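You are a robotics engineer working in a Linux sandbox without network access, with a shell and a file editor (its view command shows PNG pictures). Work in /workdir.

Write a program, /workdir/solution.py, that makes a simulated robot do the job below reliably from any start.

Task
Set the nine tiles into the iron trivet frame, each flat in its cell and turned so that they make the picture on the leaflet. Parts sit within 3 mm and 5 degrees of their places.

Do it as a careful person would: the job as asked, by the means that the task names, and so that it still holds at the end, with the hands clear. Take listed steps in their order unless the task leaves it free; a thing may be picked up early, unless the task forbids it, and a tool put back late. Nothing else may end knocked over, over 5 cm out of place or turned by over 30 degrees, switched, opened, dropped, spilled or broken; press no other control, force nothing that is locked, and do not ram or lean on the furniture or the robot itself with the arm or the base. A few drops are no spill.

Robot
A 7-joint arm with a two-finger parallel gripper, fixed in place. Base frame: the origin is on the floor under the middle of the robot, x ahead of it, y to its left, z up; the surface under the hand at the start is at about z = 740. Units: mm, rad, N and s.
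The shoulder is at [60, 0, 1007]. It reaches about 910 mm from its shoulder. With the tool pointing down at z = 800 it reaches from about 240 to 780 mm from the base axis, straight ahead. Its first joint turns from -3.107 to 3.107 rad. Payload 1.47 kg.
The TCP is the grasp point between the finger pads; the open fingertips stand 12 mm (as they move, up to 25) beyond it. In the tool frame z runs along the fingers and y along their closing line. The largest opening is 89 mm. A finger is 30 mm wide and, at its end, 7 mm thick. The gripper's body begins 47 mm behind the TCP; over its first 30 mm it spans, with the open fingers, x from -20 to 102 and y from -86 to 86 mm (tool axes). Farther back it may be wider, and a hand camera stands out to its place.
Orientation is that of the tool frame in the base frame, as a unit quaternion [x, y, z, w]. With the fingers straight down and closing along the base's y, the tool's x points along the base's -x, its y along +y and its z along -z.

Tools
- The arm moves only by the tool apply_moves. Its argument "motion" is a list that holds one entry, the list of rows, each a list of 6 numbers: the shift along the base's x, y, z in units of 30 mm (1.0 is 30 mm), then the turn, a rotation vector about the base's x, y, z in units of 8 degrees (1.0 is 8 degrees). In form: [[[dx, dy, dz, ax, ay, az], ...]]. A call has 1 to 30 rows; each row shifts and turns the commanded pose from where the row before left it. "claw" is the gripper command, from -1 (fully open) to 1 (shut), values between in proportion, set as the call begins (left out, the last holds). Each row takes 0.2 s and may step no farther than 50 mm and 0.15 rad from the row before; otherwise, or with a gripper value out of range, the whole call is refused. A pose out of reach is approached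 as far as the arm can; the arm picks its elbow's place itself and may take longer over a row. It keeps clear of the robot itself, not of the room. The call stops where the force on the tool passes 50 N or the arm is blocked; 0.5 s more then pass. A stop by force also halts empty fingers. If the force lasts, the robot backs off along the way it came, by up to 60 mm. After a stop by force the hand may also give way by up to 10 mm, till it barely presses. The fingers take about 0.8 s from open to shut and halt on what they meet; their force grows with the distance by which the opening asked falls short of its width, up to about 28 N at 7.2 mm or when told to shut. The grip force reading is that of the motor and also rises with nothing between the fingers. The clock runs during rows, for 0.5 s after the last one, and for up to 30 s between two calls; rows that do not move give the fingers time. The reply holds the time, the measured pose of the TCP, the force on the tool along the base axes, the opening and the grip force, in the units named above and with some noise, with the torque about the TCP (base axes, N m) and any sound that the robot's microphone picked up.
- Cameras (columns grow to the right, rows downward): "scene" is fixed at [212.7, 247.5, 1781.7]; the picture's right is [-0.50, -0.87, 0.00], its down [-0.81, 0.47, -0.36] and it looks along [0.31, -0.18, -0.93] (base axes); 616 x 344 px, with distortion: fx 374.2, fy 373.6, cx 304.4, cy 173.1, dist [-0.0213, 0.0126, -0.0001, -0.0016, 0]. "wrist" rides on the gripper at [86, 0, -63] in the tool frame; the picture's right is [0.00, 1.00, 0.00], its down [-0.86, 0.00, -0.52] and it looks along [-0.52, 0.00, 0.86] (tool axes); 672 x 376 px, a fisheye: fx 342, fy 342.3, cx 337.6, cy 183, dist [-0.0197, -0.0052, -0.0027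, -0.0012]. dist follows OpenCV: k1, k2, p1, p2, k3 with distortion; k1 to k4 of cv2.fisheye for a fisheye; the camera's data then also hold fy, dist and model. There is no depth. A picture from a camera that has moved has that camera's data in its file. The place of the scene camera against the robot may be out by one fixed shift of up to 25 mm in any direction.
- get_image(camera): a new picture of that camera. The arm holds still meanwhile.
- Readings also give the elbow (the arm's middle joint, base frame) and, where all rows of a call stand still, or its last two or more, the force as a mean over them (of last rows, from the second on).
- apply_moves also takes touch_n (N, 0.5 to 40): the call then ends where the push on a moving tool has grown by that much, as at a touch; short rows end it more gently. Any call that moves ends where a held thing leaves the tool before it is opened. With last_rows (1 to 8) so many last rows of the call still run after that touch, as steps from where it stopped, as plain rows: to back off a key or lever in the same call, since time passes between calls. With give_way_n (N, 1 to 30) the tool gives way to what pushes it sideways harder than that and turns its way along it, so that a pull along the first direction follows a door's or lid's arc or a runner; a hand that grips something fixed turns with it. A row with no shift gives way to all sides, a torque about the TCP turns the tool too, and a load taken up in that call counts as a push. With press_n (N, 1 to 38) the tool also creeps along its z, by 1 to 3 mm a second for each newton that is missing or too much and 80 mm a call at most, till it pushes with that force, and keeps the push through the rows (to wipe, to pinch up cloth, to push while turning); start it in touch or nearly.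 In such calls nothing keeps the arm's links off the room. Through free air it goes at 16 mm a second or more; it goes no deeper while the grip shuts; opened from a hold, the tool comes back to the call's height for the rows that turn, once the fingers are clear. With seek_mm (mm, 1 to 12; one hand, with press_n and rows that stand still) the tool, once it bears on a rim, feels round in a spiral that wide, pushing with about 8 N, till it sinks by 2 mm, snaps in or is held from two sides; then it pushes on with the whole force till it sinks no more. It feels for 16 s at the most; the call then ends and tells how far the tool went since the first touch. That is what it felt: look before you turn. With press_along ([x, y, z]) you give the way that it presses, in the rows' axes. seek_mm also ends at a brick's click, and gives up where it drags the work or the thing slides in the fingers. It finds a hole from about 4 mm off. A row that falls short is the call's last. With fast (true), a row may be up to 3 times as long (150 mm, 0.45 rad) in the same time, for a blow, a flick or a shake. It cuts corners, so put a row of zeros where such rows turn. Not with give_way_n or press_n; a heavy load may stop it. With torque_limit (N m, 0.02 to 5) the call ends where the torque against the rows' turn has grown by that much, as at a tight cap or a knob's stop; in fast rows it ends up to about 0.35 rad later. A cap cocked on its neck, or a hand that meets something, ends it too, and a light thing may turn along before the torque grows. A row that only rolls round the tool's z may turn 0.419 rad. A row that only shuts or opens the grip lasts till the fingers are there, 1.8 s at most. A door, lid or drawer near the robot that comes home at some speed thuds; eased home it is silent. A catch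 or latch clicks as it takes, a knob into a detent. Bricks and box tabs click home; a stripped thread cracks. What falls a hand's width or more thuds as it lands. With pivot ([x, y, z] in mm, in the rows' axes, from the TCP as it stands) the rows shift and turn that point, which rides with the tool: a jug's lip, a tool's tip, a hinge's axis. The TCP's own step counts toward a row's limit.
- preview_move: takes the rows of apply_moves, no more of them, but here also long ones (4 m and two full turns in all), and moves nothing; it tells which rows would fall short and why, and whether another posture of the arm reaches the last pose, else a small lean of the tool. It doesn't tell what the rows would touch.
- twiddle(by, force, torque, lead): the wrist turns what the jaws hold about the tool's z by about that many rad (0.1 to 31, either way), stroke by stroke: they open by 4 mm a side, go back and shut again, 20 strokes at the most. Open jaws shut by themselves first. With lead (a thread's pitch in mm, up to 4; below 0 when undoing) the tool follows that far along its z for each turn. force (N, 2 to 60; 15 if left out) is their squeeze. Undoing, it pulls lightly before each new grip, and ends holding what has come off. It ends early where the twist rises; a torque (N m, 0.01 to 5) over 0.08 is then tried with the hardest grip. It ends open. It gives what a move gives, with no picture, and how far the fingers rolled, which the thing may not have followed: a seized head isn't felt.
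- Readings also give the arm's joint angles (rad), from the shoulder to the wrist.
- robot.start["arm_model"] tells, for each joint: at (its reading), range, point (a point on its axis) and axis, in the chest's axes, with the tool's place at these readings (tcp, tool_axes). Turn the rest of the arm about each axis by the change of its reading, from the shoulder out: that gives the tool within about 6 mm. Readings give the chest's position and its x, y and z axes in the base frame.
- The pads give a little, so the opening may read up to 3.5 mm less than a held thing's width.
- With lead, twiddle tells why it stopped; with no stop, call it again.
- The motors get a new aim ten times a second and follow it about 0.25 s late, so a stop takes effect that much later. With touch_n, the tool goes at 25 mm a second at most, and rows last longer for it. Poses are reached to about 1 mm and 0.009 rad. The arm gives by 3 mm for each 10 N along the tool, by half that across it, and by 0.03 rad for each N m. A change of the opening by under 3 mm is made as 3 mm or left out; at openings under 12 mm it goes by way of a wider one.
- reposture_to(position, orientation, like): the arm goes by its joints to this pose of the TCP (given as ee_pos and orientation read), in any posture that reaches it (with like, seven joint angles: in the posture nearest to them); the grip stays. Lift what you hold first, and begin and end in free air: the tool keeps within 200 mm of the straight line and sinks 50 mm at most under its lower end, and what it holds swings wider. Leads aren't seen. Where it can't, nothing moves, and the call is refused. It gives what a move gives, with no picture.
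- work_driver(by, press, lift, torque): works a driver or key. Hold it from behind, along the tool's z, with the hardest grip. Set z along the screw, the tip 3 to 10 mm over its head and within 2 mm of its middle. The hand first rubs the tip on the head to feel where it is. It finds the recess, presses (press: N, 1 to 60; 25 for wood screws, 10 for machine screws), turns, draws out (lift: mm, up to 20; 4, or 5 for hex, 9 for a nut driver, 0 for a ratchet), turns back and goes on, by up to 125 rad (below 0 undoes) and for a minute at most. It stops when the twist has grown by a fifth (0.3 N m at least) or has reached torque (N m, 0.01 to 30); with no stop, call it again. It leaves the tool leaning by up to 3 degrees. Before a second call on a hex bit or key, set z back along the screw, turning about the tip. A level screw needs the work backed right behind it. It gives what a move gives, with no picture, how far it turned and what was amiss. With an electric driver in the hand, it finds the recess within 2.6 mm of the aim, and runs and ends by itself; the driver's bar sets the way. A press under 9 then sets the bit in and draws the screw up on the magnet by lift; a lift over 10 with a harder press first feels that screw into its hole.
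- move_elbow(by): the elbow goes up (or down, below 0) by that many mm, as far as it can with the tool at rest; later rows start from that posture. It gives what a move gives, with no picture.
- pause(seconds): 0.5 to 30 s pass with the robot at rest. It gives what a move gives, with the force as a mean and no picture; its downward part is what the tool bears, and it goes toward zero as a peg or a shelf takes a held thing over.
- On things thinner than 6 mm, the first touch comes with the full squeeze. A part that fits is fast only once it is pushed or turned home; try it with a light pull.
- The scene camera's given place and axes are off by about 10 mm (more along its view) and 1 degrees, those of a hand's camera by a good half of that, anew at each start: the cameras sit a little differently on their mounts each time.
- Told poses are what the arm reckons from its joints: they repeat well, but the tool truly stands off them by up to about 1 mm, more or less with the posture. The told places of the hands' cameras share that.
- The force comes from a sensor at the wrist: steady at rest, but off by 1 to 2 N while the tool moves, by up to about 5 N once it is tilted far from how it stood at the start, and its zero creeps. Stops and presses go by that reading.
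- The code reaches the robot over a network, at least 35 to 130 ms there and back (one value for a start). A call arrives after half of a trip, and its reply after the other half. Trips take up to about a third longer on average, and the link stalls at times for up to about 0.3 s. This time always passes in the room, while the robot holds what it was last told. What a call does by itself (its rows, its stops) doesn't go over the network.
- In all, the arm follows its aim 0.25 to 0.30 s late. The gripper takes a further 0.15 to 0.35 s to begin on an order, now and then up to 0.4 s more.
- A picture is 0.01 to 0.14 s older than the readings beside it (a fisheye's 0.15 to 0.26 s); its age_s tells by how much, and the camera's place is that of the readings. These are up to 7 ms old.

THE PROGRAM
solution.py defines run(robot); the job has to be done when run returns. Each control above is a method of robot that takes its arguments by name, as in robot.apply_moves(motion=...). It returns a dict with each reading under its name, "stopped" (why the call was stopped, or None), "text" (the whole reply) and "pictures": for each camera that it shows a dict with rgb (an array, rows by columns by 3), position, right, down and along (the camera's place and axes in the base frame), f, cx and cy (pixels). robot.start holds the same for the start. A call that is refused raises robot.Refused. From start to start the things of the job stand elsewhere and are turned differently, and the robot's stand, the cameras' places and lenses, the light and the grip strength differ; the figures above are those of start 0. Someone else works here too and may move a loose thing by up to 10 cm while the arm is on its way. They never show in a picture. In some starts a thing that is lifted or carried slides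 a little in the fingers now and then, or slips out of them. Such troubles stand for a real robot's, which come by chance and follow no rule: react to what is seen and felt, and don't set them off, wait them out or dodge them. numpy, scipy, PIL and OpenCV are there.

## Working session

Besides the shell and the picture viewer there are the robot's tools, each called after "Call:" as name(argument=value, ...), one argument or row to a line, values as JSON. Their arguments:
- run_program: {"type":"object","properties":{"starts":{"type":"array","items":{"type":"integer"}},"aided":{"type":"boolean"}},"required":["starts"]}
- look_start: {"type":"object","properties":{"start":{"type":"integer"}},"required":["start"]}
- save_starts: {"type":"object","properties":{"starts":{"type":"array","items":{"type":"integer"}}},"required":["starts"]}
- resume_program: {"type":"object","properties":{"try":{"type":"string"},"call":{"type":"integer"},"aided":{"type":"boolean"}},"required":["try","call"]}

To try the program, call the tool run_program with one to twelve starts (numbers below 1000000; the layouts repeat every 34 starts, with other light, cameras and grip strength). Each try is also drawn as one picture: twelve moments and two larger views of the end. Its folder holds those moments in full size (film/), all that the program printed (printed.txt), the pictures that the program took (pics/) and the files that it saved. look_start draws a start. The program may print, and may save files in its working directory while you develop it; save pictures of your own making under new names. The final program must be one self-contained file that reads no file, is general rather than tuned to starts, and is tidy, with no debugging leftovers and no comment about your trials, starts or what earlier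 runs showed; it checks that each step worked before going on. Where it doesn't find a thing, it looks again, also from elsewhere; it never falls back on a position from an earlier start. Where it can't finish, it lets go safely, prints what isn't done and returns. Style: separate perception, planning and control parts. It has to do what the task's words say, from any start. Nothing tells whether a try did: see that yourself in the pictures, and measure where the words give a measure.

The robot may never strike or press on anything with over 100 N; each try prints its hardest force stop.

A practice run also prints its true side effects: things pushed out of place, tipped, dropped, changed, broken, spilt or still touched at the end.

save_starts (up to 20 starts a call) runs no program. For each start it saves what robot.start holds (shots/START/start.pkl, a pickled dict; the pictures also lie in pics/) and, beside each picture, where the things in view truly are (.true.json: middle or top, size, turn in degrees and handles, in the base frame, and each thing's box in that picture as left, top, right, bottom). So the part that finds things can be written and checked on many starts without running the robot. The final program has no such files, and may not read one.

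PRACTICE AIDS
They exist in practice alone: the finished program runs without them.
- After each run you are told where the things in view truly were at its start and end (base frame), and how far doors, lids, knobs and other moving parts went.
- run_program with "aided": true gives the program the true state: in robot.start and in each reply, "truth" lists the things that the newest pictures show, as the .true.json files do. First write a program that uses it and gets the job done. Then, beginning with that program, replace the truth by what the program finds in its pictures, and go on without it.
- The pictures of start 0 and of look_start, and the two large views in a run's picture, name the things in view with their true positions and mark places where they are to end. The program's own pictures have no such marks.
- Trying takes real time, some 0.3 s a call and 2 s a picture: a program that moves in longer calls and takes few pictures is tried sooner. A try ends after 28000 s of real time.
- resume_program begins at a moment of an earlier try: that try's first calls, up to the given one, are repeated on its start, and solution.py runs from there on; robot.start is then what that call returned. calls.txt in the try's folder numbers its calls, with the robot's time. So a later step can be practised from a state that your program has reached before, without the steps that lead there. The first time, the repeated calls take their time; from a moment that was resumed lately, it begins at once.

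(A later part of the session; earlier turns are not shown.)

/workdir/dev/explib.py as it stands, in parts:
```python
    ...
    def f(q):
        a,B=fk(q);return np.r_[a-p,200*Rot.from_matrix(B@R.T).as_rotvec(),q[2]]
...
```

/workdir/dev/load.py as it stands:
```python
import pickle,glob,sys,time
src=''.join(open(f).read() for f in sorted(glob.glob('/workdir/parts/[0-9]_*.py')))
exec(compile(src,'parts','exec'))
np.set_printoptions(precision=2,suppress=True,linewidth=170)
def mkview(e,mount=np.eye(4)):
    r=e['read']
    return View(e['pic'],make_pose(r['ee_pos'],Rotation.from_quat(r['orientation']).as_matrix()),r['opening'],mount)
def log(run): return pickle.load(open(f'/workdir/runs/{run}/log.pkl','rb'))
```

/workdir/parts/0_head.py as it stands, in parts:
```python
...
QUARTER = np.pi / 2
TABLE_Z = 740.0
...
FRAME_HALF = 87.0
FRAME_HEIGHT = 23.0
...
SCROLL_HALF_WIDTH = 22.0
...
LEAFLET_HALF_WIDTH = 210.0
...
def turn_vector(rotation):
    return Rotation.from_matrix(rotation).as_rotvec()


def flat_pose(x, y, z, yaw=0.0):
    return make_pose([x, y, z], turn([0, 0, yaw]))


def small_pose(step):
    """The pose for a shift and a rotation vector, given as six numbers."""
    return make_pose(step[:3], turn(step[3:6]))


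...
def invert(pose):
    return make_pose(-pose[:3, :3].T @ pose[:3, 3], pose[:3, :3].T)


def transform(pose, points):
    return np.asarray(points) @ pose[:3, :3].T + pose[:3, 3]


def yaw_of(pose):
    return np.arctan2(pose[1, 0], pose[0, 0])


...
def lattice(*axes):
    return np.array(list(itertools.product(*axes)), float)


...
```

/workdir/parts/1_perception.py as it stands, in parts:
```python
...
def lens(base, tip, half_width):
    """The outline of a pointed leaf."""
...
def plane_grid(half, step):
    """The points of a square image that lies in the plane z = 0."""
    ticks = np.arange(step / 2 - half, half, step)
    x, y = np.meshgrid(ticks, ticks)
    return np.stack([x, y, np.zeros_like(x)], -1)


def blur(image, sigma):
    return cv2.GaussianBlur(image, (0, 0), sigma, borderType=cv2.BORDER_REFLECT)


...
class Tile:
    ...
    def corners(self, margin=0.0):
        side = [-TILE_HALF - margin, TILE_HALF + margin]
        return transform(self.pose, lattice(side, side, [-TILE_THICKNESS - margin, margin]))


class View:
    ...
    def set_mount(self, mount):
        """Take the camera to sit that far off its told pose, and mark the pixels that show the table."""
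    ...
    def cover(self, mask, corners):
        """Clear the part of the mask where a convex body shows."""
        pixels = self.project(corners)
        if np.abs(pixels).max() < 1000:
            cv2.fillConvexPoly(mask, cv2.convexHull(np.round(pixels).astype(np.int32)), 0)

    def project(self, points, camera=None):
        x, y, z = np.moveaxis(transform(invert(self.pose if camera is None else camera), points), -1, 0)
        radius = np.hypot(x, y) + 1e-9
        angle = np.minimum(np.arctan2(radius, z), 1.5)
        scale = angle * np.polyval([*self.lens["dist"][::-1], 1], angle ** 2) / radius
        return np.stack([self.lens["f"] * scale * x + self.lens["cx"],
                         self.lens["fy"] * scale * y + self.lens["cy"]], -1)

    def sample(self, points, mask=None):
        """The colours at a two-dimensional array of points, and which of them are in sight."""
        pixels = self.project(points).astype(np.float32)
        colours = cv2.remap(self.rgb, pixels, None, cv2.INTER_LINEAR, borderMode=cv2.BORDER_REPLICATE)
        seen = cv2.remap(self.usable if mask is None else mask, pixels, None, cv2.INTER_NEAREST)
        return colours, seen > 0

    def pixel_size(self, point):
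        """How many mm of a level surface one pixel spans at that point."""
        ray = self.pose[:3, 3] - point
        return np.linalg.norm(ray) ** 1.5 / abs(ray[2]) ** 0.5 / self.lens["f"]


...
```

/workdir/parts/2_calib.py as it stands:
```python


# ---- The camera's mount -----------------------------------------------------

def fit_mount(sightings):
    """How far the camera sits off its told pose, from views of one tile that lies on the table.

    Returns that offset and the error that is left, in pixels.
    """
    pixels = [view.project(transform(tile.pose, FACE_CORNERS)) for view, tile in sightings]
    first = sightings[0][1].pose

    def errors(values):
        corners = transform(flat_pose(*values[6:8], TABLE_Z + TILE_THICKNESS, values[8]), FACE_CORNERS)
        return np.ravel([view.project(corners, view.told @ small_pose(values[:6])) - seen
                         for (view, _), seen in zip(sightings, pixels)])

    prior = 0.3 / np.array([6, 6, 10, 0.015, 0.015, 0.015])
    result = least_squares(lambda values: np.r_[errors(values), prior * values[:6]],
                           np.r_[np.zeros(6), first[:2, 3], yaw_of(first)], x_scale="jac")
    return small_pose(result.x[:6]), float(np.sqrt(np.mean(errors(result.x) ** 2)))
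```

View /workdir/dev/a.png

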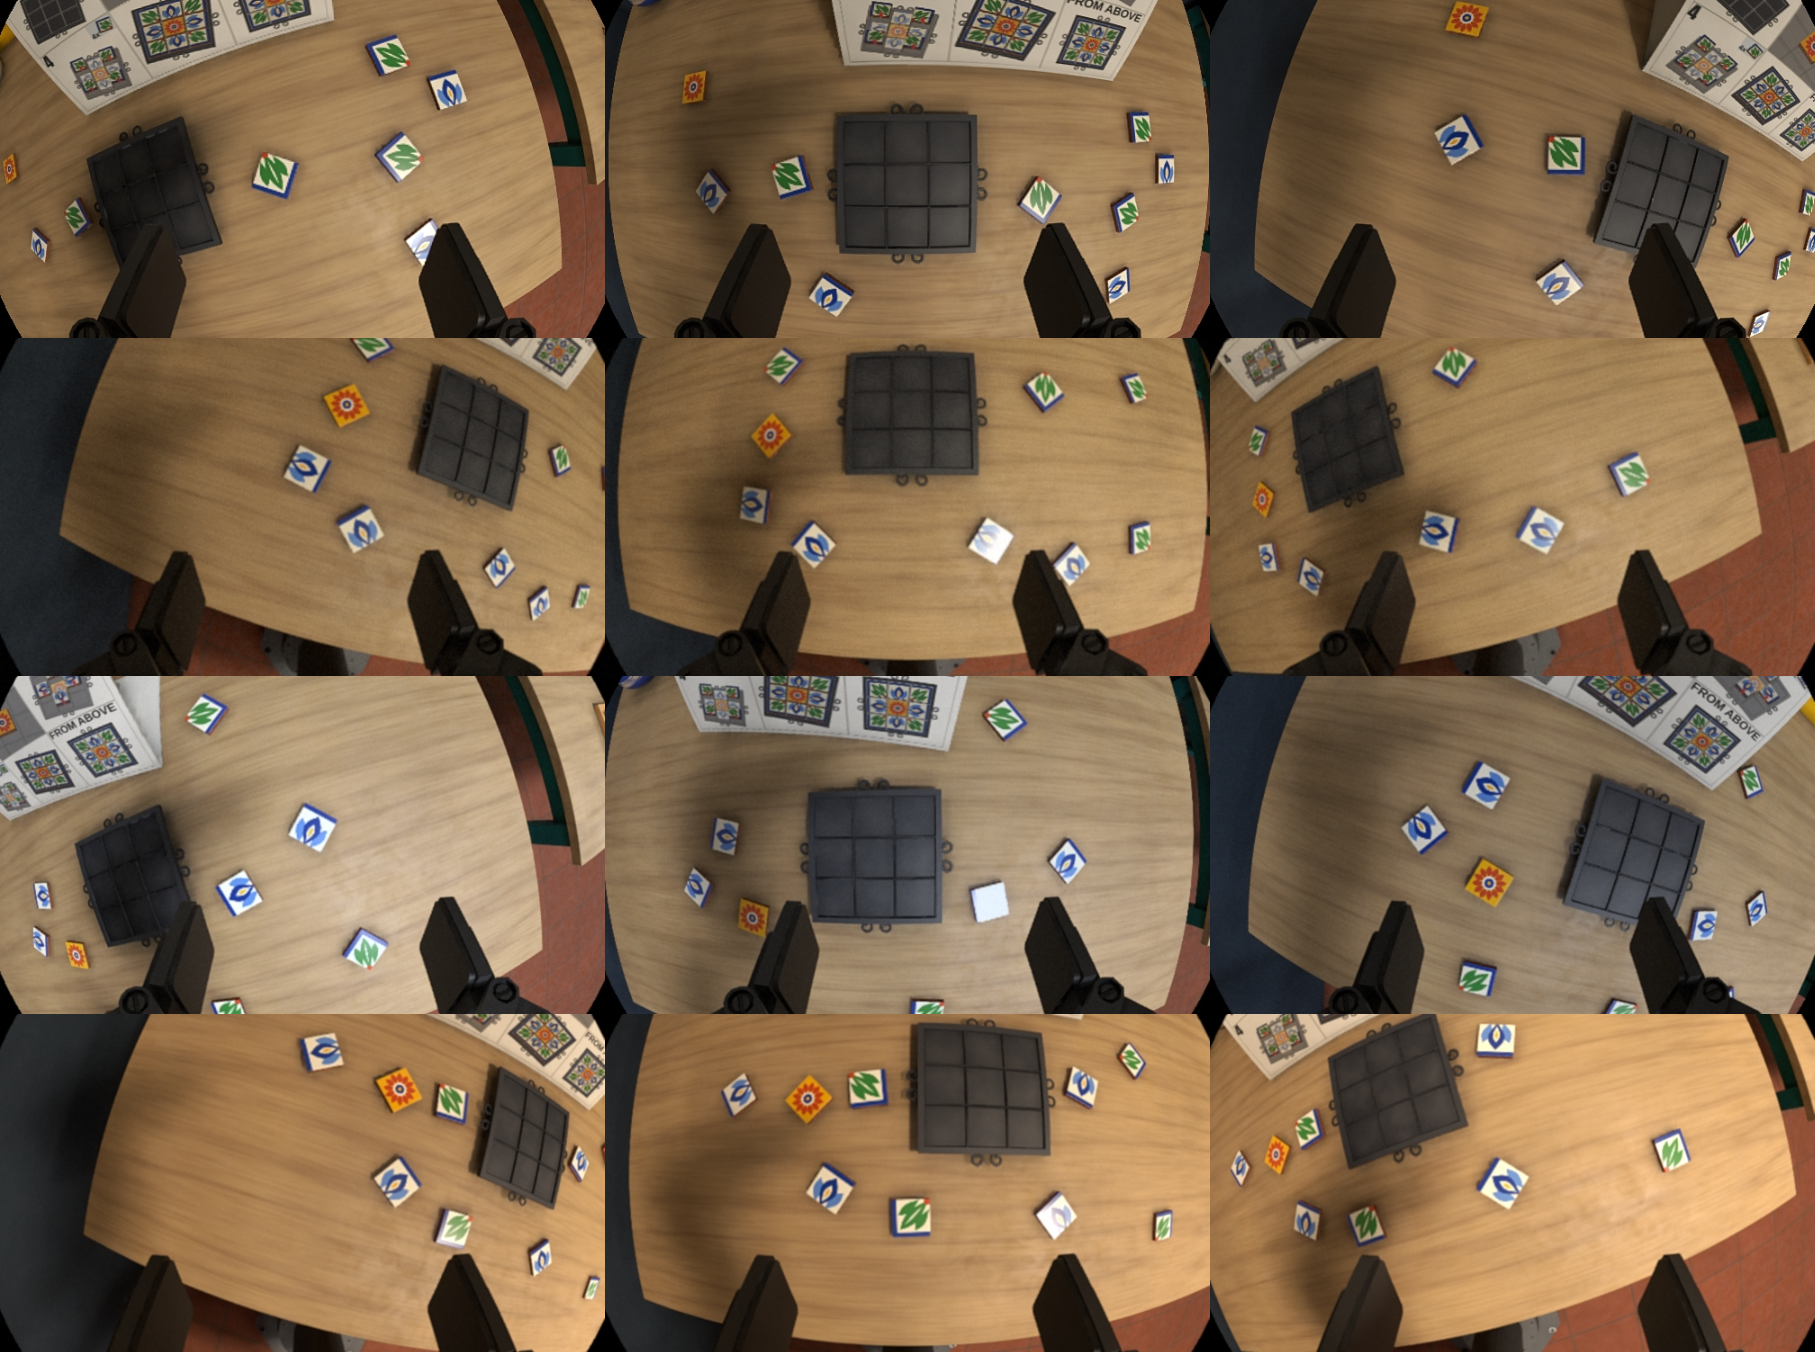

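View /workdir/dev/scene0.png

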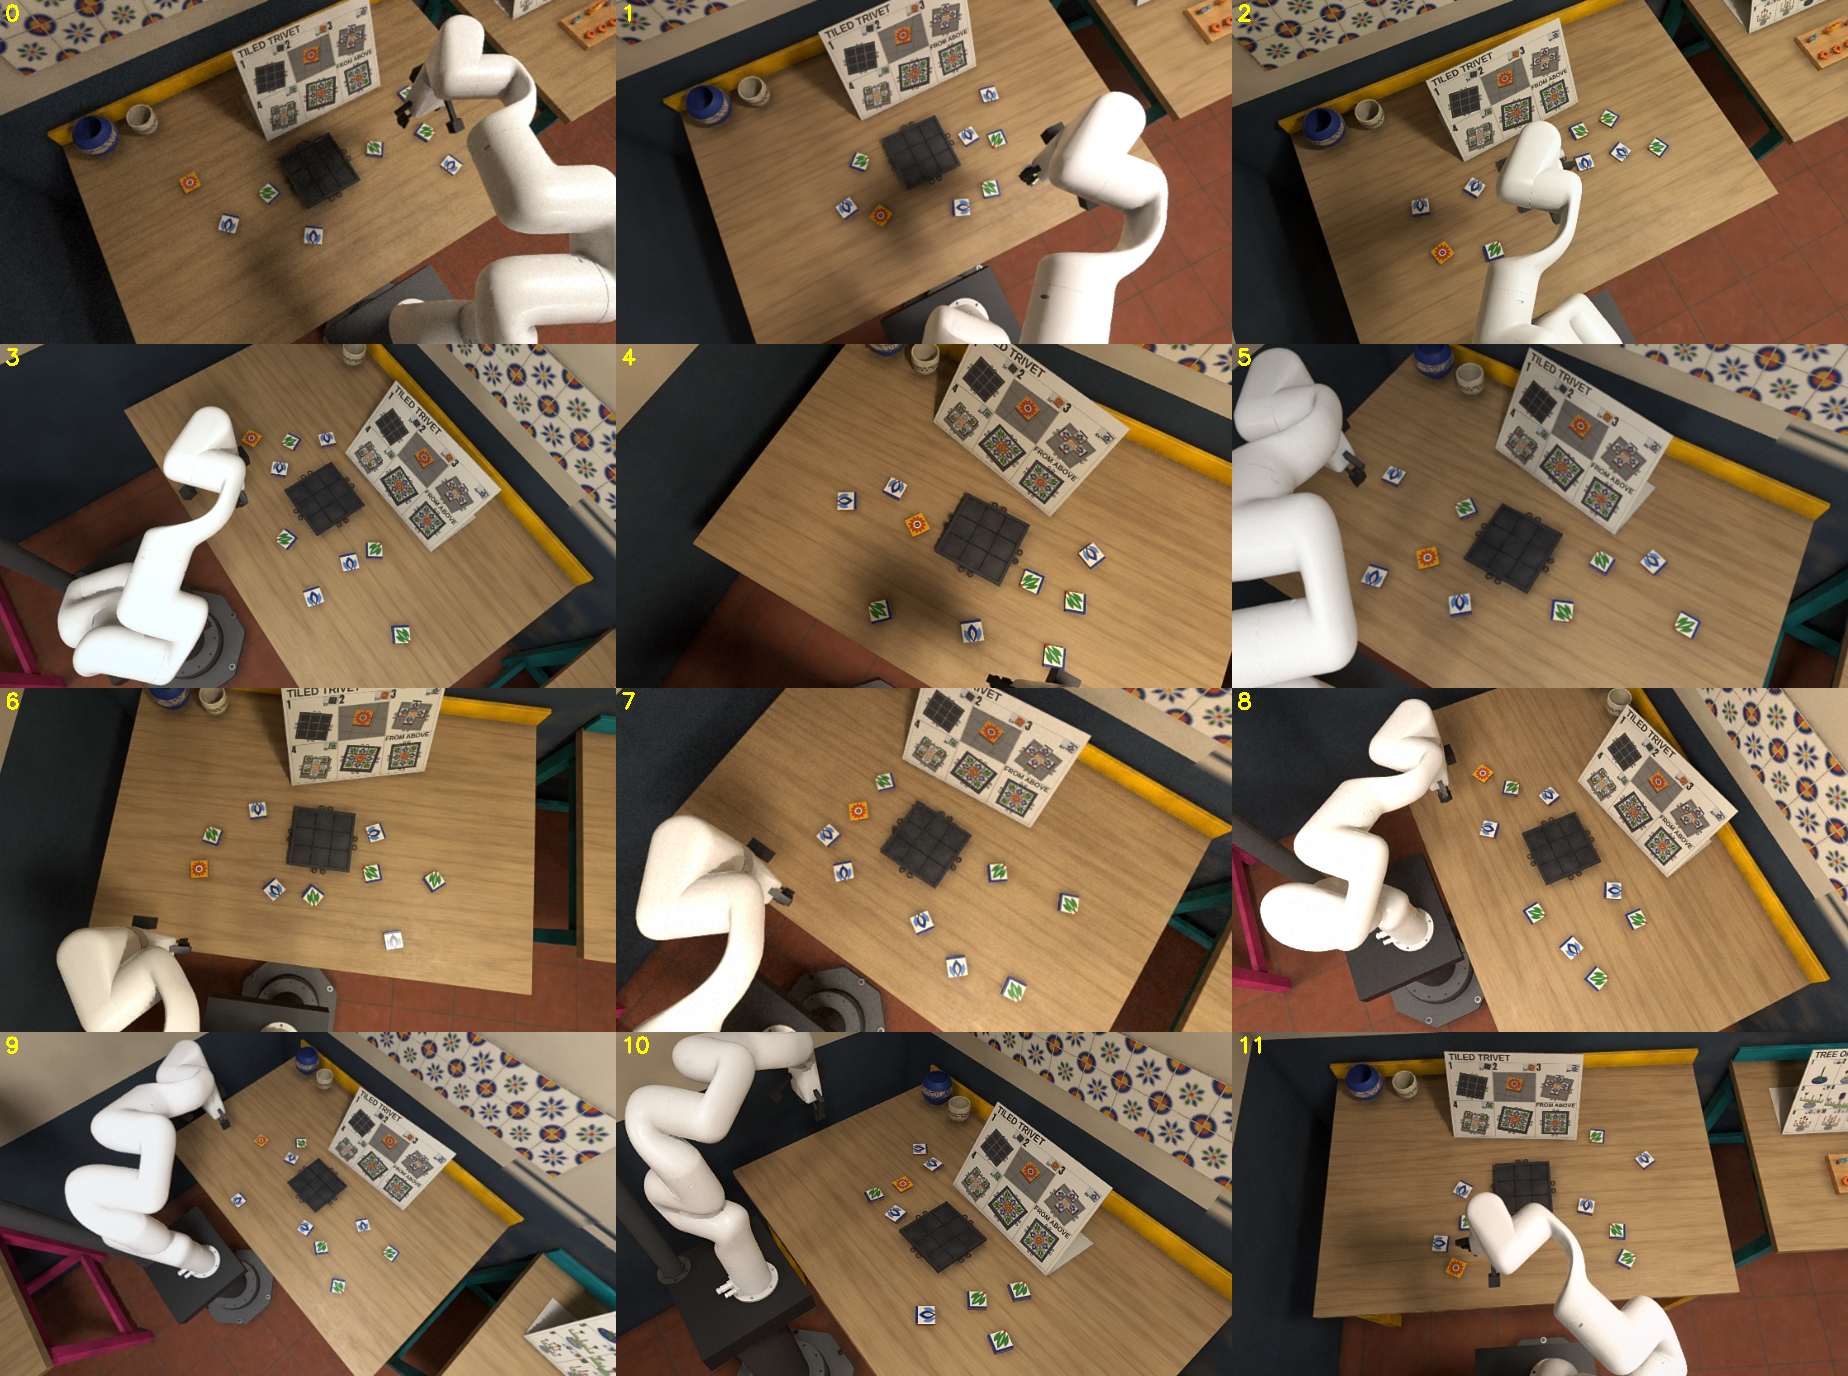

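```bash
cd /workdir && rm parts/2_calib.py && cat > parts/2_frame.py <<'EOF'


# ---- Frame and leaflet ------------------------------------------------------

MAP_MIDDLE = (600.0, 0.0)
MAP_HALF = 640.0
MAP_STEP = 4.0


def warmth(colours):
    """High on the wooden table, about nought on iron and on paper."""
    return np.log((colours[..., 0] + 6) / (colours[..., 2] + 6))


def turned_maps(views, z, yaws):
    """For each yaw a level plane at that height, and what each view shows on it."""
    grid = plane_grid(MAP_HALF, MAP_STEP)
    maps = [view.sample(transform(flat_pose(*MAP_MIDDLE, z), grid)) for view in views]
    maps = [np.dstack([colours, seen.astype(np.float32)]) for colours, seen in maps]
    for yaw in yaws:
        warp = cv2.getRotationMatrix2D(((len(grid) - 1) / 2,) * 2, np.degrees(yaw), 1.0)
        turned = [cv2.warpAffine(image, warp, grid.shape[:2]) for image in maps]
        yield flat_pose(*MAP_MIDDLE, z, yaw), [(image[..., :3], image[..., 3] > 0.99) for image in turned]


def slid(image, distance, axis):
    """The map as seen that many mm farther along x (axis 0) or y (axis 1)."""
    return np.roll(image, -round(distance / MAP_STEP), 1 - axis)


def edge_score(maps, step_of, axis, gap, length):
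    """How much of a line across `axis` shows a step, from 0 to 1, as a mean over the views."""
    total = count = 0
    for colours, seen in maps:
        both = slid(seen, -gap, axis) & slid(seen, gap, axis)
        total = total + both * np.clip(step_of(slid(colours, -gap, axis), slid(colours, gap, axis)), 0, 1)
        count = count + both
    size = round(length / MAP_STEP) | 1
    return cv2.blur((total / np.maximum(count, 1)).astype(np.float32), (size, 3) if axis else (3, size))


def best_place(plane, score):
    row, column = np.unravel_index(np.argmax(score), score.shape)
    return float(score[row, column]), plane @ flat_pose(*((np.array([column, row]) + 0.5) * MAP_STEP - MAP_HALF), 0)


def find_frame(views):
    """The rough pose of the square that has wood on all four sides, or None."""
    found = []
    for plane, maps in turned_maps(views, TABLE_Z + FRAME_HEIGHT, np.radians(np.arange(-45, 45, 5))):
        sides = []
        for axis, way in itertools.product((0, 1), (-1, 1)):
            score = edge_score(maps, lambda a, b: way * (warmth(b) - warmth(a)) / 0.5, axis, 16, 2 * FRAME_HALF)
            sides.append(slid(blur(score, 2), way * FRAME_HALF, axis))
        found.append(best_place(plane, (np.mean(sides, 0) + np.min(sides, 0)) / 2))
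    score, pose = max(found, key=lambda entry: entry[0])
    print('frame score %.2f' % score) #DEBUG
    return pose if score > 0.25 else None


def find_leaflet(views):
    """The pose of the line where wood gives way to paper, which is paler and no darker, or None."""
    def to_paper(near, far):
        return np.minimum(warmth(near) - warmth(far), np.log((far[..., 2] + 6) / (near[..., 2] + 6))) / 0.2

    score, pose = max((best_place(plane, edge_score(maps, to_paper, 0, 8, 2 * LEAFLET_HALF_WIDTH))
                       for plane, maps in turned_maps(views, TABLE_Z, np.radians(np.arange(-44, 45, 2)))),
                      key=lambda entry: entry[0])
    print('leaflet score %.2f' % score) #DEBUG
    return pose if score > 0.4 else None


@dataclass
class Outline:
    """Rays of one view that graze the frame, each with the edge that it grazes, in the frame's axes."""
    rays: np.ndarray
    points: np.ndarray
    ways: np.ndarray
    focal_length: float

    def errors(self, frame_in_camera):
        """How far each ray misses its edge, in pixels."""
        normals = np.cross(transform(frame_in_camera, self.points), self.ways @ frame_in_camera[:3, :3].T)
        return self.focal_length * (normals * self.rays).sum(1) / np.linalg.norm(normals, axis=1)


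def trace_outline(view, frame, reach, hidden_by=()):
    """Find the step from iron to wood within `reach` of where the frame's edges should show."""
    mask = view.usable.copy()
    for tile in hidden_by:
        view.cover(mask, tile.corners(1.0))
    stations = np.arange(SCROLL_HALF_WIDTH + 4, FRAME_HALF - 2 - reach / 2, 4.0)
    stations = np.r_[-stations, stations]
    step = 0.2
    across = np.arange(-reach - 2, reach + 2, step)
    rays, points, ways = [], [], []
    for quarters in range(4):
        side = flat_pose(0, 0, 0, quarters * QUARTER)
        eye = transform(invert(frame @ side), view.pose[:3, 3])
        z = -FRAME_WALL if eye[0] > FRAME_HALF else 0.0
        grid = lattice(np.add.outer(stations, [-1.3, 0, 1.3]).ravel(), FRAME_HALF + across, [z])[:, [1, 0, 2]]
        colours, seen = view.sample(transform(frame @ side, grid).reshape(-1, len(across), 3), mask)
        colours = colours.reshape(len(stations), 3, -1, 3).mean(1)
        seen = seen.reshape(len(stations), 3, -1).all(1)
        for station, profile, in_sight in zip(stations, colours, seen):
            pixel = view.pixel_size(transform(frame @ side, [FRAME_HALF, station, z]))
            offset = step_in_profile(profile, in_sight, pixel / step)
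            if offset is not None:
                mark = [FRAME_HALF + across[0] + offset * step, station, z]
                ray = transform(invert(view.pose) @ frame @ side, mark)
                rays.append(ray / np.linalg.norm(ray))
                points.append(transform(side, [FRAME_HALF, station, z]))
                ways.append(side[:3, 1])
    return Outline(*(np.reshape(rows, (-1, 3)) for rows in (rays, points, ways)), view.lens["f"])


def step_in_profile(profile, in_sight, pixel):
    """The index at which a row of colours steps from iron to wood; a pixel spans that many entries."""
    span = int(max(2.2 * pixel, 5))
    if len(profile) < 2 * span + 3:
        return None
    rise = warmth(profile[2 * span:]) - warmth(profile[:-2 * span])
    rise = rise * (np.convolve(in_sight, np.ones(2 * span + 1), "valid") > 2 * span)
    brighter = (profile[2 * span:, 0] - profile[:-2 * span, 0]) * (rise > 0.15)
    start = int(np.argmax(np.clip(brighter, 1, None) * rise))
    if rise[start] < 0.15 or warmth(profile[start]) > 0.5 or start in (0, len(rise) - 1) or not rise[start + 1] * rise[start - 1]:
        return None
    window = profile[start:start + 2 * span + 1]
    change = window[-1] - window[0]
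    share = np.clip((window - window[0]) @ change / (change @ change), 0, 1)
    return start + 2 * span + 0.5 - share.sum()
EOF
sed -i 's/^FRAME_HALF = .*/FRAME_HALF = 90.3\nFRAME_WALL = 13.0/' parts/0_head.py
cat > dev/t8.py <<'EOF'
exec(open('/workdir/dev/load.py').read())
import json
M=pickle.load(open('dev/mounts.pkl','rb'))
for s in [0,5,7,12,18,23,26,30]:
    T={t['name']:t for c in ('scene','wrist') for t in json.load(open(f'shots/{s}/pics/000_{c}.true.json'))['things']}
    for m in (np.eye(4),M[s]):
        V=[mkview(e,m) for e in log(f'007_start{s}')[:3]]
        t0=time.time();f=find_frame(V);t1=time.time();l=find_leaflet(V);t2=time.time()
        print(s,f[:2,3],'%.0f'%np.degrees(yaw_of(f)),T.get('iron trivet frame',{}).get('centre'),'|',None if l is None else (transform(l,[96.5,0,0])[:2],'%.0f'%np.degrees(yaw_of(l))),T['leaflet']['centre'],T['leaflet']['yaw']+90,'%.1f %.1f'%(t1-t0,t2-t1))
EOF
python dev/t8.py | paste - - -
```

```text
frame score 0.79	leaflet score 1.00	0 [558.   2.] 0 [555.0, 0.0, 751.0] | (array([ 822.5, -126. ]), '0') [813.0, -125.0, 873.0] 0.0 0.4 0.3
frame score 0.80	leaflet score 0.90	0 [554.  -6.] 0 [555.0, 0.0, 751.0] | (array([ 818.5, -130. ]), '0') [813.0, -125.0, 873.0] 0.0 0.4 0.3
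frame score 0.77	leaflet score 0.96	Traceback (most recent call last):
  File "/workdir/dev/t8.py", line 9, in <module>
    print(s,f[:2,3],'%.0f'%np.degrees(yaw_of(f)),T.get('iron trivet frame',{}).get('centre'),'|',None if l is None else (transform(l,[96.5,0,0])[:2],'%.0f'%np.degrees(yaw_of(l))),T['leaflet']['centre'],T['leaflet']['yaw']+90,'%.1f %.1f'%(t1-t0,t2-t1))
                                                                                                                                                                                   ~^^^^^^^^^^^
KeyError: 'leaflet'
```

```bash
cd /workdir && sed -i "s/T\['leaflet'\]\['centre'\],T\['leaflet'\]\['yaw'\]+90/T.get('leaflet',{}).get('centre'),T.get('leaflet',{}).get('yaw',0)+90/" dev/t8.py && python dev/t8.py | paste - - -
cat > dev/t9.py <<'EOF'
exec(open('/workdir/dev/load.py').read())
M=pickle.load(open('dev/mounts.pkl','rb'))
for s in [0,5,12,18,23,26,30]:
    E=[e for e in log(f'007_start{s}') if 'frame' in e]
    V=[mkview(e,M[s]) for e in E];c=E[0]['frame']['centre'];F=flat_pose(c[0],c[1],763);m=M[s];x=np.zeros(14)
    for reach in (8,3,2):
        O=[trace_outline(v,F,reach) for v in V]
        def f(x):
            r=[]
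            for v,o in zip(V,O):
                p=o.points.copy();nrm=np.cross(o.ways,[0,0,1]);p=p+nrm*x[12];p[:,2]+=(p[:,2]<0)*x[13]
                r.append(Outline(o.rays,p,o.ways,342).errors(invert(v.told@m@small_pose(x[:6]))@F@small_pose(x[6:12])))
            return np.r_[np.concatenate(r),x[8]*.3]
        R=least_squares(f,x*np.r_[np.zeros(12),1,1],loss='soft_l1',f_scale=.4,x_scale='jac');x=R.x
        m=m@small_pose(x[:6]);F=F@small_pose(x[6:12])
        for v in V:v.set_mount(m)
    print(s,[len(o.rays) for o in O],'med %.2f'%np.median(abs(R.fun)),'p90 %.2f'%np.percentile(abs(R.fun),90),'half %.2f wall %.1f'%(FRAME_HALF+x[12],FRAME_WALL-x[13]),F[:3,3]-[c[0],c[1],763],np.degrees(turn_vector(F[:3,:3])),m[:3,3],np.degrees(turn_vector(m[:3,:3])))
EOF
python dev/t9.py
```

```text
frame score 0.79	leaflet score 1.00	0 [558.   2.] 0 [555.0, 0.0, 751.0] | (array([ 822.5, -126. ]), '0') [813.0, -125.0, 873.0] 0.0 0.4 0.3
frame score 0.80	leaflet score 0.90	0 [554.  -6.] 0 [555.0, 0.0, 751.0] | (array([ 818.5, -130. ]), '0') [813.0, -125.0, 873.0] 0.0 0.4 0.3
frame score 0.77	leaflet score 0.96	5 [562.  -2.] 0 [555.0, 0.0, 751.0] | (array([859.09, -19.28]), '-10') None 90 0.4 0.3
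frame score 0.80	leaflet score 0.99	5 [554.  -2.] 0 [555.0, 0.0, 751.0] | (array([853.76, -11.  ]), '-12') None 90 0.4 0.3
frame score 0.74	leaflet score 1.00	7 [706.  -2.] 0 None | (array([ 438.5, -638. ]), '0') None 90 0.4 0.3
frame score 0.83	leaflet score 1.00	7 [702.  -2.] 0 None | (array([ 422.5, -638. ]), '0') None 90 0.4 0.3
frame score 0.75	leaflet score 0.92	12 [606.  10.] 0 [605.0, 0.0, 751.0] | (array([914.1 , -16.97]), '-2') None 90 0.4 0.3
frame score 0.80	leaflet score 0.94	12 [606.  -2.] 0 [605.0, 0.0, 751.0] | (array([914.5, -22. ]), '0') None 90 0.4 0.3
frame score 0.74	leaflet score 0.96	18 [562.  50.] 0 [555.0, 50.0, 751.0] | (array([832.11, 139.05]), '-8') None 90 0.4 0.3
frame score 0.79	leaflet score 1.00	18 [554.  50.] 0 [555.0, 50.0, 751.0] | (array([833.22, 146.97]), '-8') None 90 0.4 0.3
frame score 0.80	leaflet score 0.99	23 [ 710. -106.] 0 [705.0, -100.0, 751.0] | (array([948.73, -57.86]), '2') None 90 0.4 0.3
frame score 0.80	leaflet score 0.99	23 [ 706. -102.] 0 [705.0, -100.0, 751.0] | (array([ 426.5, -606. ]), '0') None 90 0.4 0.3
frame score 0.80	leaflet score 0.99	26 [710. -50.] 0 [705.0, -50.0, 751.0] | (array([ 414.5, -626. ]), '0') None 90 0.4 0.3
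frame score 0.83	leaflet score 0.99	26 [706. -54.] 0 [705.0, -50.0, 751.0] | (array([ 430.5, -446. ]), '0') None 90 0.4 0.3
frame score 0.80	leaflet score 0.94	30 [658.  46.] 0 [655.0, 50.0, 751.0] | (array([951.32, -72.1 ]), '-10') None 90 0.4 0.3
frame score 0.81	leaflet score 1.00	30 [654.  50.] 0 [655.0, 50.0, 751.0] | (array([941.84, -58.35]), '-12') None 90 0.4 0.3
0 [96, 49, 59, 60, 58, 80, 96] med 0.21 p90 0.73 half 90.47 wall 12.0 [ 1.01  0.83 -0.53] [ 0.06 -0.03  0.15] [0.45 3.13 8.69] [ 0.28  0.27 -0.01]
5 [79, 71, 64, 67, 62, 96, 77] med 0.16 p90 0.40 half 90.35 wall 9.7 [1.19 0.93 0.28] [-0.1   0.02 -0.01] [ 0.07  4.01 -3.08] [-0.54 -0.28  0.47]
12 [87, 46, 59, 63, 62, 83, 87] med 0.41 p90 0.95 half 90.43 wall 2.8 [ 0.82  1.21 -0.2 ] [-0.11 -0.07  0.48] [4.01 3.81 4.87] [ 0.73  0.73 -0.51]
18 [100, 85, 69, 79, 64, 100, 98] med 0.23 p90 0.85 half 90.74 wall 9.1 [ 0.16  0.93 -4.15] [ 0.   -0.13 -0.02] [-5.99 -2.42 -4.31] [-0.61  0.21  0.3 ]
23 [91, 42, 59, 64, 59, 82, 55] med 0.43 p90 1.88 half 90.72 wall 1.4 [ 1.94 -0.5  -0.44] [-0.1   0.09  0.41] [-3.99 -3.09 11.24] [-0.46  0.58 -0.3 ]
26 [78, 34, 57, 62, 60, 67, 96] med 0.33 p90 2.37 half 90.37 wall 43.3 [ 2.15 -2.11  1.67] [0.12 0.25 0.28] [ 1.25 -2.39 13.94] [ 0.1   0.42 -0.43]
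30 [86, 62, 62, 64, 56, 93, 86] med 0.21 p90 0.78 half 90.54 wall 8.9 [ 0.3  -0.05  0.85] [-0.06  0.24 -0.01] [-4.39  4.06  0.74] [-0.37 -0.11  0.78]
```

```bash
cd /workdir && cat > dev/t10.py <<'EOF'
exec(open('/workdir/dev/load.py').read())
M=pickle.load(open('dev/mounts.pkl','rb'))
rows=[]
for s in map(int,sys.argv[1:]):
    E=[e for e in log(f'007_start{s}') if 'frame' in e]
    V=[mkview(e,M[s]) for e in E];c=E[0]['frame']['centre'];F=flat_pose(c[0],c[1],763);m=M[s]
    for reach in (8,3,2):
        O=[trace_outline(v,F,reach) for v in V]
        def f(x):
            return np.r_[np.concatenate([o.errors(invert(v.told@m@small_pose(x[:6]))@F@small_pose(x[6:12]))*np.where(o.points[:,2]<0,.01,1) for v,o in zip(V,O)]),x[8]*.3]
        R=least_squares(f,np.zeros(12),loss='soft_l1',f_scale=.4,x_scale='jac');x=R.x
        m=m@small_pose(x[:6]);F=F@small_pose(x[6:12])
        for v in V:v.set_mount(m)
    ims=[]
    for e,v,o in zip(E,V,O):
        r=o.errors(invert(v.pose)@F)
        print(s,np.round(e['read']['joint angles'],2),[(('%.2f'%r[k].mean(),'%.2f'%r[k].std(),int(k.sum()),int(o.points[k][0,2]))) for w in ([0,1,0],[-1,0,0],[0,-1,0],[1,0,0]) if (k:=(o.ways@w>.9)).any()])
        im=(255*(v.rgb/255)**.7).astype(np.uint8)
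        for p,q in zip(v.project(transform(v.pose,o.rays)),r):
            cv2.circle(im,tuple(np.round(p).astype(int)),1,(0,255,0) if abs(q)<.6 else (255,0,0),-1)
        ims.append(im)
    rows.append(np.vstack([ims[i] for i in (0,1,2,3)]))
cv2.imwrite('dev/a.png',np.hstack(rows)[...,::-1])
EOF
python dev/t10.py 12 23 26
```

```text
12 [ 0.    0.36 -0.    1.89  0.    0.89 -1.57] [('1.25', '0.17', 24, 0), ('-0.93', '0.13', 32, 0), ('-0.29', '0.11', 31, 0)]
12 [ 0.08  0.32  0.03  2.14 -0.02  0.68 -1.45] [('-0.59', '0.27', 21, 0), ('0.97', '0.56', 25, 0)]
12 [-0.09  0.62 -0.    1.65  0.    0.87 -1.66] [('-0.55', '0.18', 17, 0), ('-0.10', '0.05', 16, 0), ('0.51', '0.05', 26, 0)]
12 [ 0.25  0.47 -0.27  1.92  0.18  0.77 -0.12] [('0.50', '0.62', 6, 0), ('-0.46', '0.28', 16, 0), ('-0.44', '0.04', 25, 0), ('-0.37', '0.28', 17, 0)]
12 [ 0.52  0.7  -0.53  1.64  0.42  0.92  1.41] [('-0.25', '0.25', 17, 0), ('-0.31', '0.17', 27, 0), ('0.43', '0.06', 17, 0)]
12 [ 0.6   0.38 -0.62  2.14  0.34  0.71  1.33] [('0.19', '0.11', 26, 0), ('0.53', '0.07', 16, 0), ('0.12', '0.16', 30, 0), ('-0.09', '0.08', 11, 0)]
12 [ 0.56  0.44 -0.62  1.88  0.32  0.92  1.36] [('0.62', '0.08', 32, 0), ('0.25', '0.15', 32, 0), ('0.09', '0.05', 23, 0)]
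23 [-0.17  0.73  0.02  1.3  -0.02  1.11 -1.72] [('-1.26', '0.15', 32, 0), ('-0.92', '0.08', 32, 0), ('-2.39', '0.08', 6, 0)]
23 [-0.11  0.6   0.04  1.7  -0.03  0.85 -1.63] [('0.21', '0.17', 18, 0), ('0.58', '1.35', 24, 0)]
23 [-0.22  1.15  0.02  0.72 -0.02  1.27 -1.78] [('0.24', '0.05', 16, 0), ('0.26', '0.07', 16, 0), ('0.73', '0.60', 27, 0)]
23 [ 0.03  0.82 -0.27  1.34  0.23  1.01 -0.27] [('-0.39', '0.87', 5, 0), ('-0.10', '0.33', 18, 0), ('-0.69', '0.31', 25, 0), ('-0.61', '0.31', 17, 0)]
23 [ 0.16  1.09 -0.48  0.92  0.45  1.23  1.33] [('0.36', '0.42', 17, 0), ('0.15', '0.34', 26, 0), ('0.00', '0.15', 16, 0)]
23 [ 0.3   0.71 -0.58  1.64  0.46  0.93  1.12] [('-2.48', '0.17', 12, 0), ('-0.76', '0.18', 15, 0), ('0.60', '0.29', 31, 0), ('0.15', '0.13', 9, 0)]
23 [ 0.22  0.81 -0.57  1.28  0.44  1.17  1.19] [('2.16', '0.31', 32, 0), ('1.91', '0.08', 16, 0), ('0.19', '0.17', 32, 0)]
26 [-0.09  0.71  0.02  1.34 -0.01  1.09 -1.64] [('-2.74', '0.56', 32, 0), ('0.02', '0.14', 32, 0), ('-2.26', '0.26', 12, 0)]
26 [-0.02  0.59  0.03  1.71 -0.02  0.84 -1.55] [('2.50', '0.08', 14, 0), ('0.15', '0.87', 21, 0)]
26 [-0.16  1.08  0.02  0.86 -0.02  1.21 -1.71] [('0.50', '0.07', 17, 0), ('0.41', '0.06', 16, 0), ('1.59', '1.12', 23, 0)]
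26 [ 0.1   0.8  -0.25  1.38  0.21  0.99 -0.19] [('0.54', '0.86', 6, 0), ('-0.28', '0.38', 16, 0), ('-1.29', '0.28', 23, 0), ('-0.35', '0.46', 18, 0)]
26 [ 0.24  1.08 -0.5   0.93  0.47  1.23  1.4 ] [('0.19', '0.15', 17, 0), ('0.32', '0.26', 27, 0), ('0.09', '0.15', 16, 0)]
26 [ 0.4   0.69 -0.6   1.67  0.47  0.92  1.19] [('-0.21', '0.14', 23, 0), ('-0.27', '0.13', 10, 0), ('-0.13', '0.11', 30, 0), ('0.68', '0.03', 4, 0)]
26 [ 0.31  0.8  -0.58  1.32  0.45  1.16  1.26] [('0.01', '0.16', 32, 0), ('0.04', '0.19', 32, 0), ('0.51', '0.11', 32, 0)]
```

View /workdir/dev/a.png

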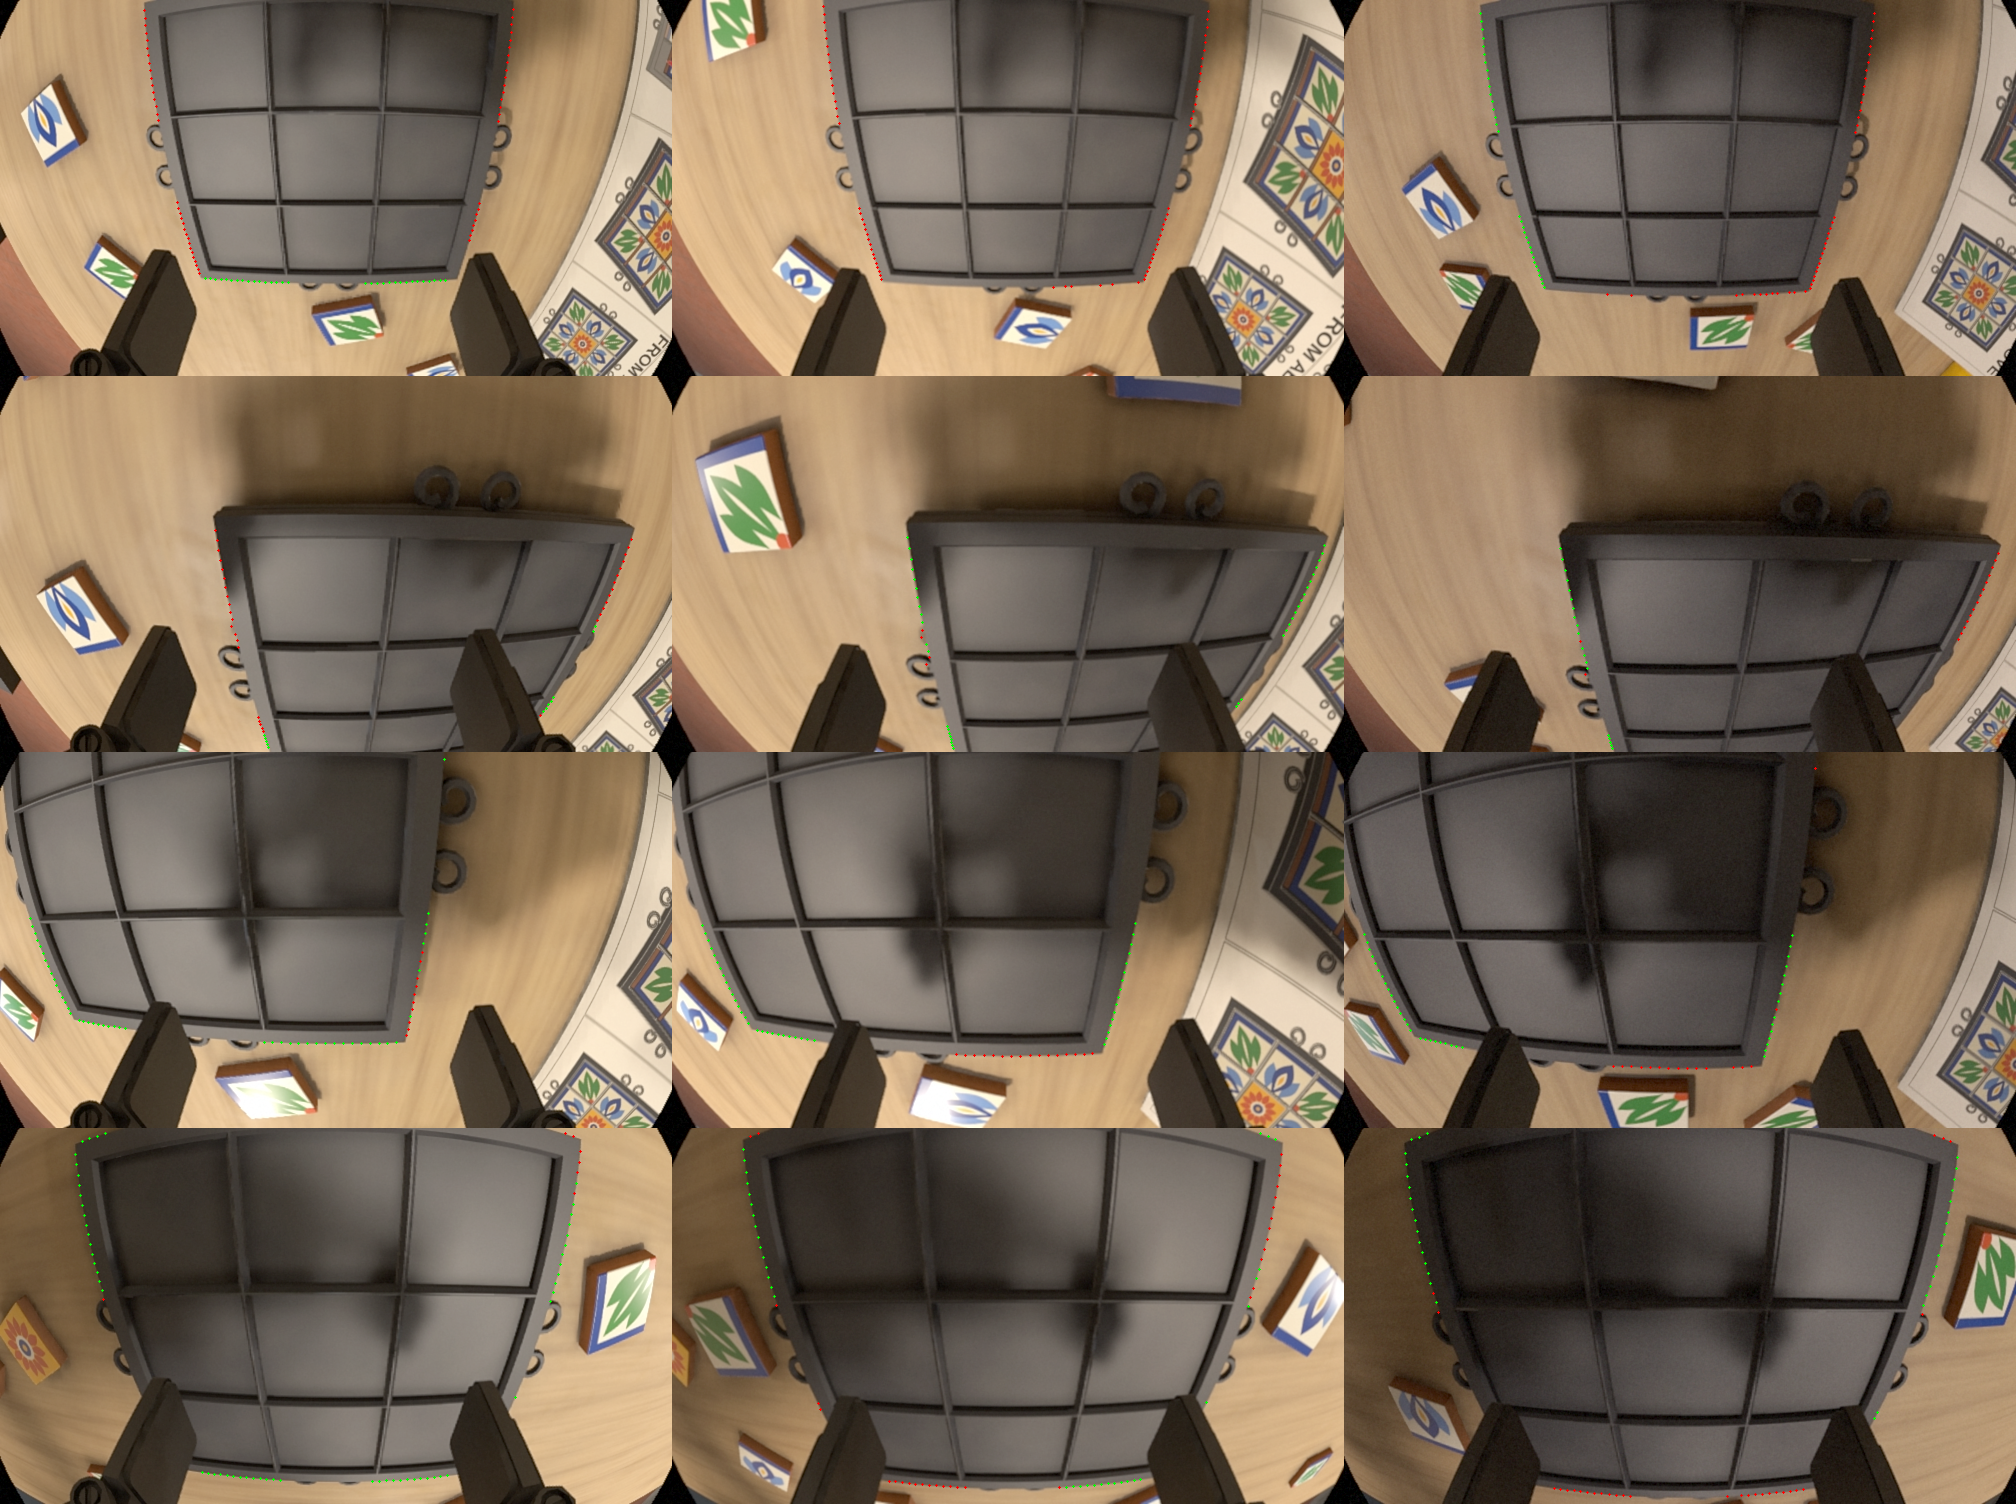

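```bash
cd /workdir && cat > dev/t11.py <<'EOF'
exec(open('/workdir/dev/load.py').read())
M=pickle.load(open('dev/mounts.pkl','rb'))
FRAME_HALF=90.45
def fit(v,F):
    for reach in (6,3,2):
        o=trace_outline(v,F,reach)
        f=lambda x:np.r_[o.errors(invert(v.pose)@F@small_pose(x))*np.where(o.points[:,2]<0,.001,1),x*[.2,.2,.2,50,50,50]]
        F=F@small_pose(least_squares(f,np.zeros(6),loss='soft_l1',f_scale=.3,x_scale='jac').x)
    return F
rows=[]
for s in (5,12,18):
    E=[e for e in log(f'007_start{s}') if 'frame' in e];c=E[0]['frame']['centre'];row=[]
    for i in (0,1,5):
        v=mkview(E[i],M[s]);F=fit(v,flat_pose(c[0],c[1],763))
        if i==5: F=F@flat_pose(0,0,0,np.pi)
        eye=transform(invert(F),v.pose[:3,3]);print(s,i,eye)
        g=plane_grid(40,.125)+[-62*(1 if i<5 else -1),62 if i else 0,0]
        col=v.sample(transform(F,g))[0];col=np.clip(col/np.percentile(col,60)*150,0,255).astype(np.uint8)
        for t in (-90.45,-82,-27.3,27.3,82,90.45):
            a=int((t-g[0,0,0])*8);b=int((t-g[0,0,1])*8)
            if 0<=a<640: col[::12,a]=(0,255,0)
            if 0<=b<640: col[b,::12]=(0,255,0)
        row.append(col)
    rows.append(np.hstack(row))
cv2.imwrite('dev/a.png',np.vstack(rows[:2])[...,::-1])
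EOF
python dev/t11.py
```

```text
5 0 [ -0.97  84.05 164.29]
5 1 [-54.82 137.48 109.93]
5 5 [ 53.9   84.36 109.63]
12 0 [  3.68  79.76 157.93]
12 1 [-49.31 136.01 102.93]
12 5 [ 59.1   80.77 102.74]
18 0 [ -5.72  89.85 165.33]
18 1 [-60.72 143.11 111.14]
18 5 [ 48.23  89.54 110.98]
```

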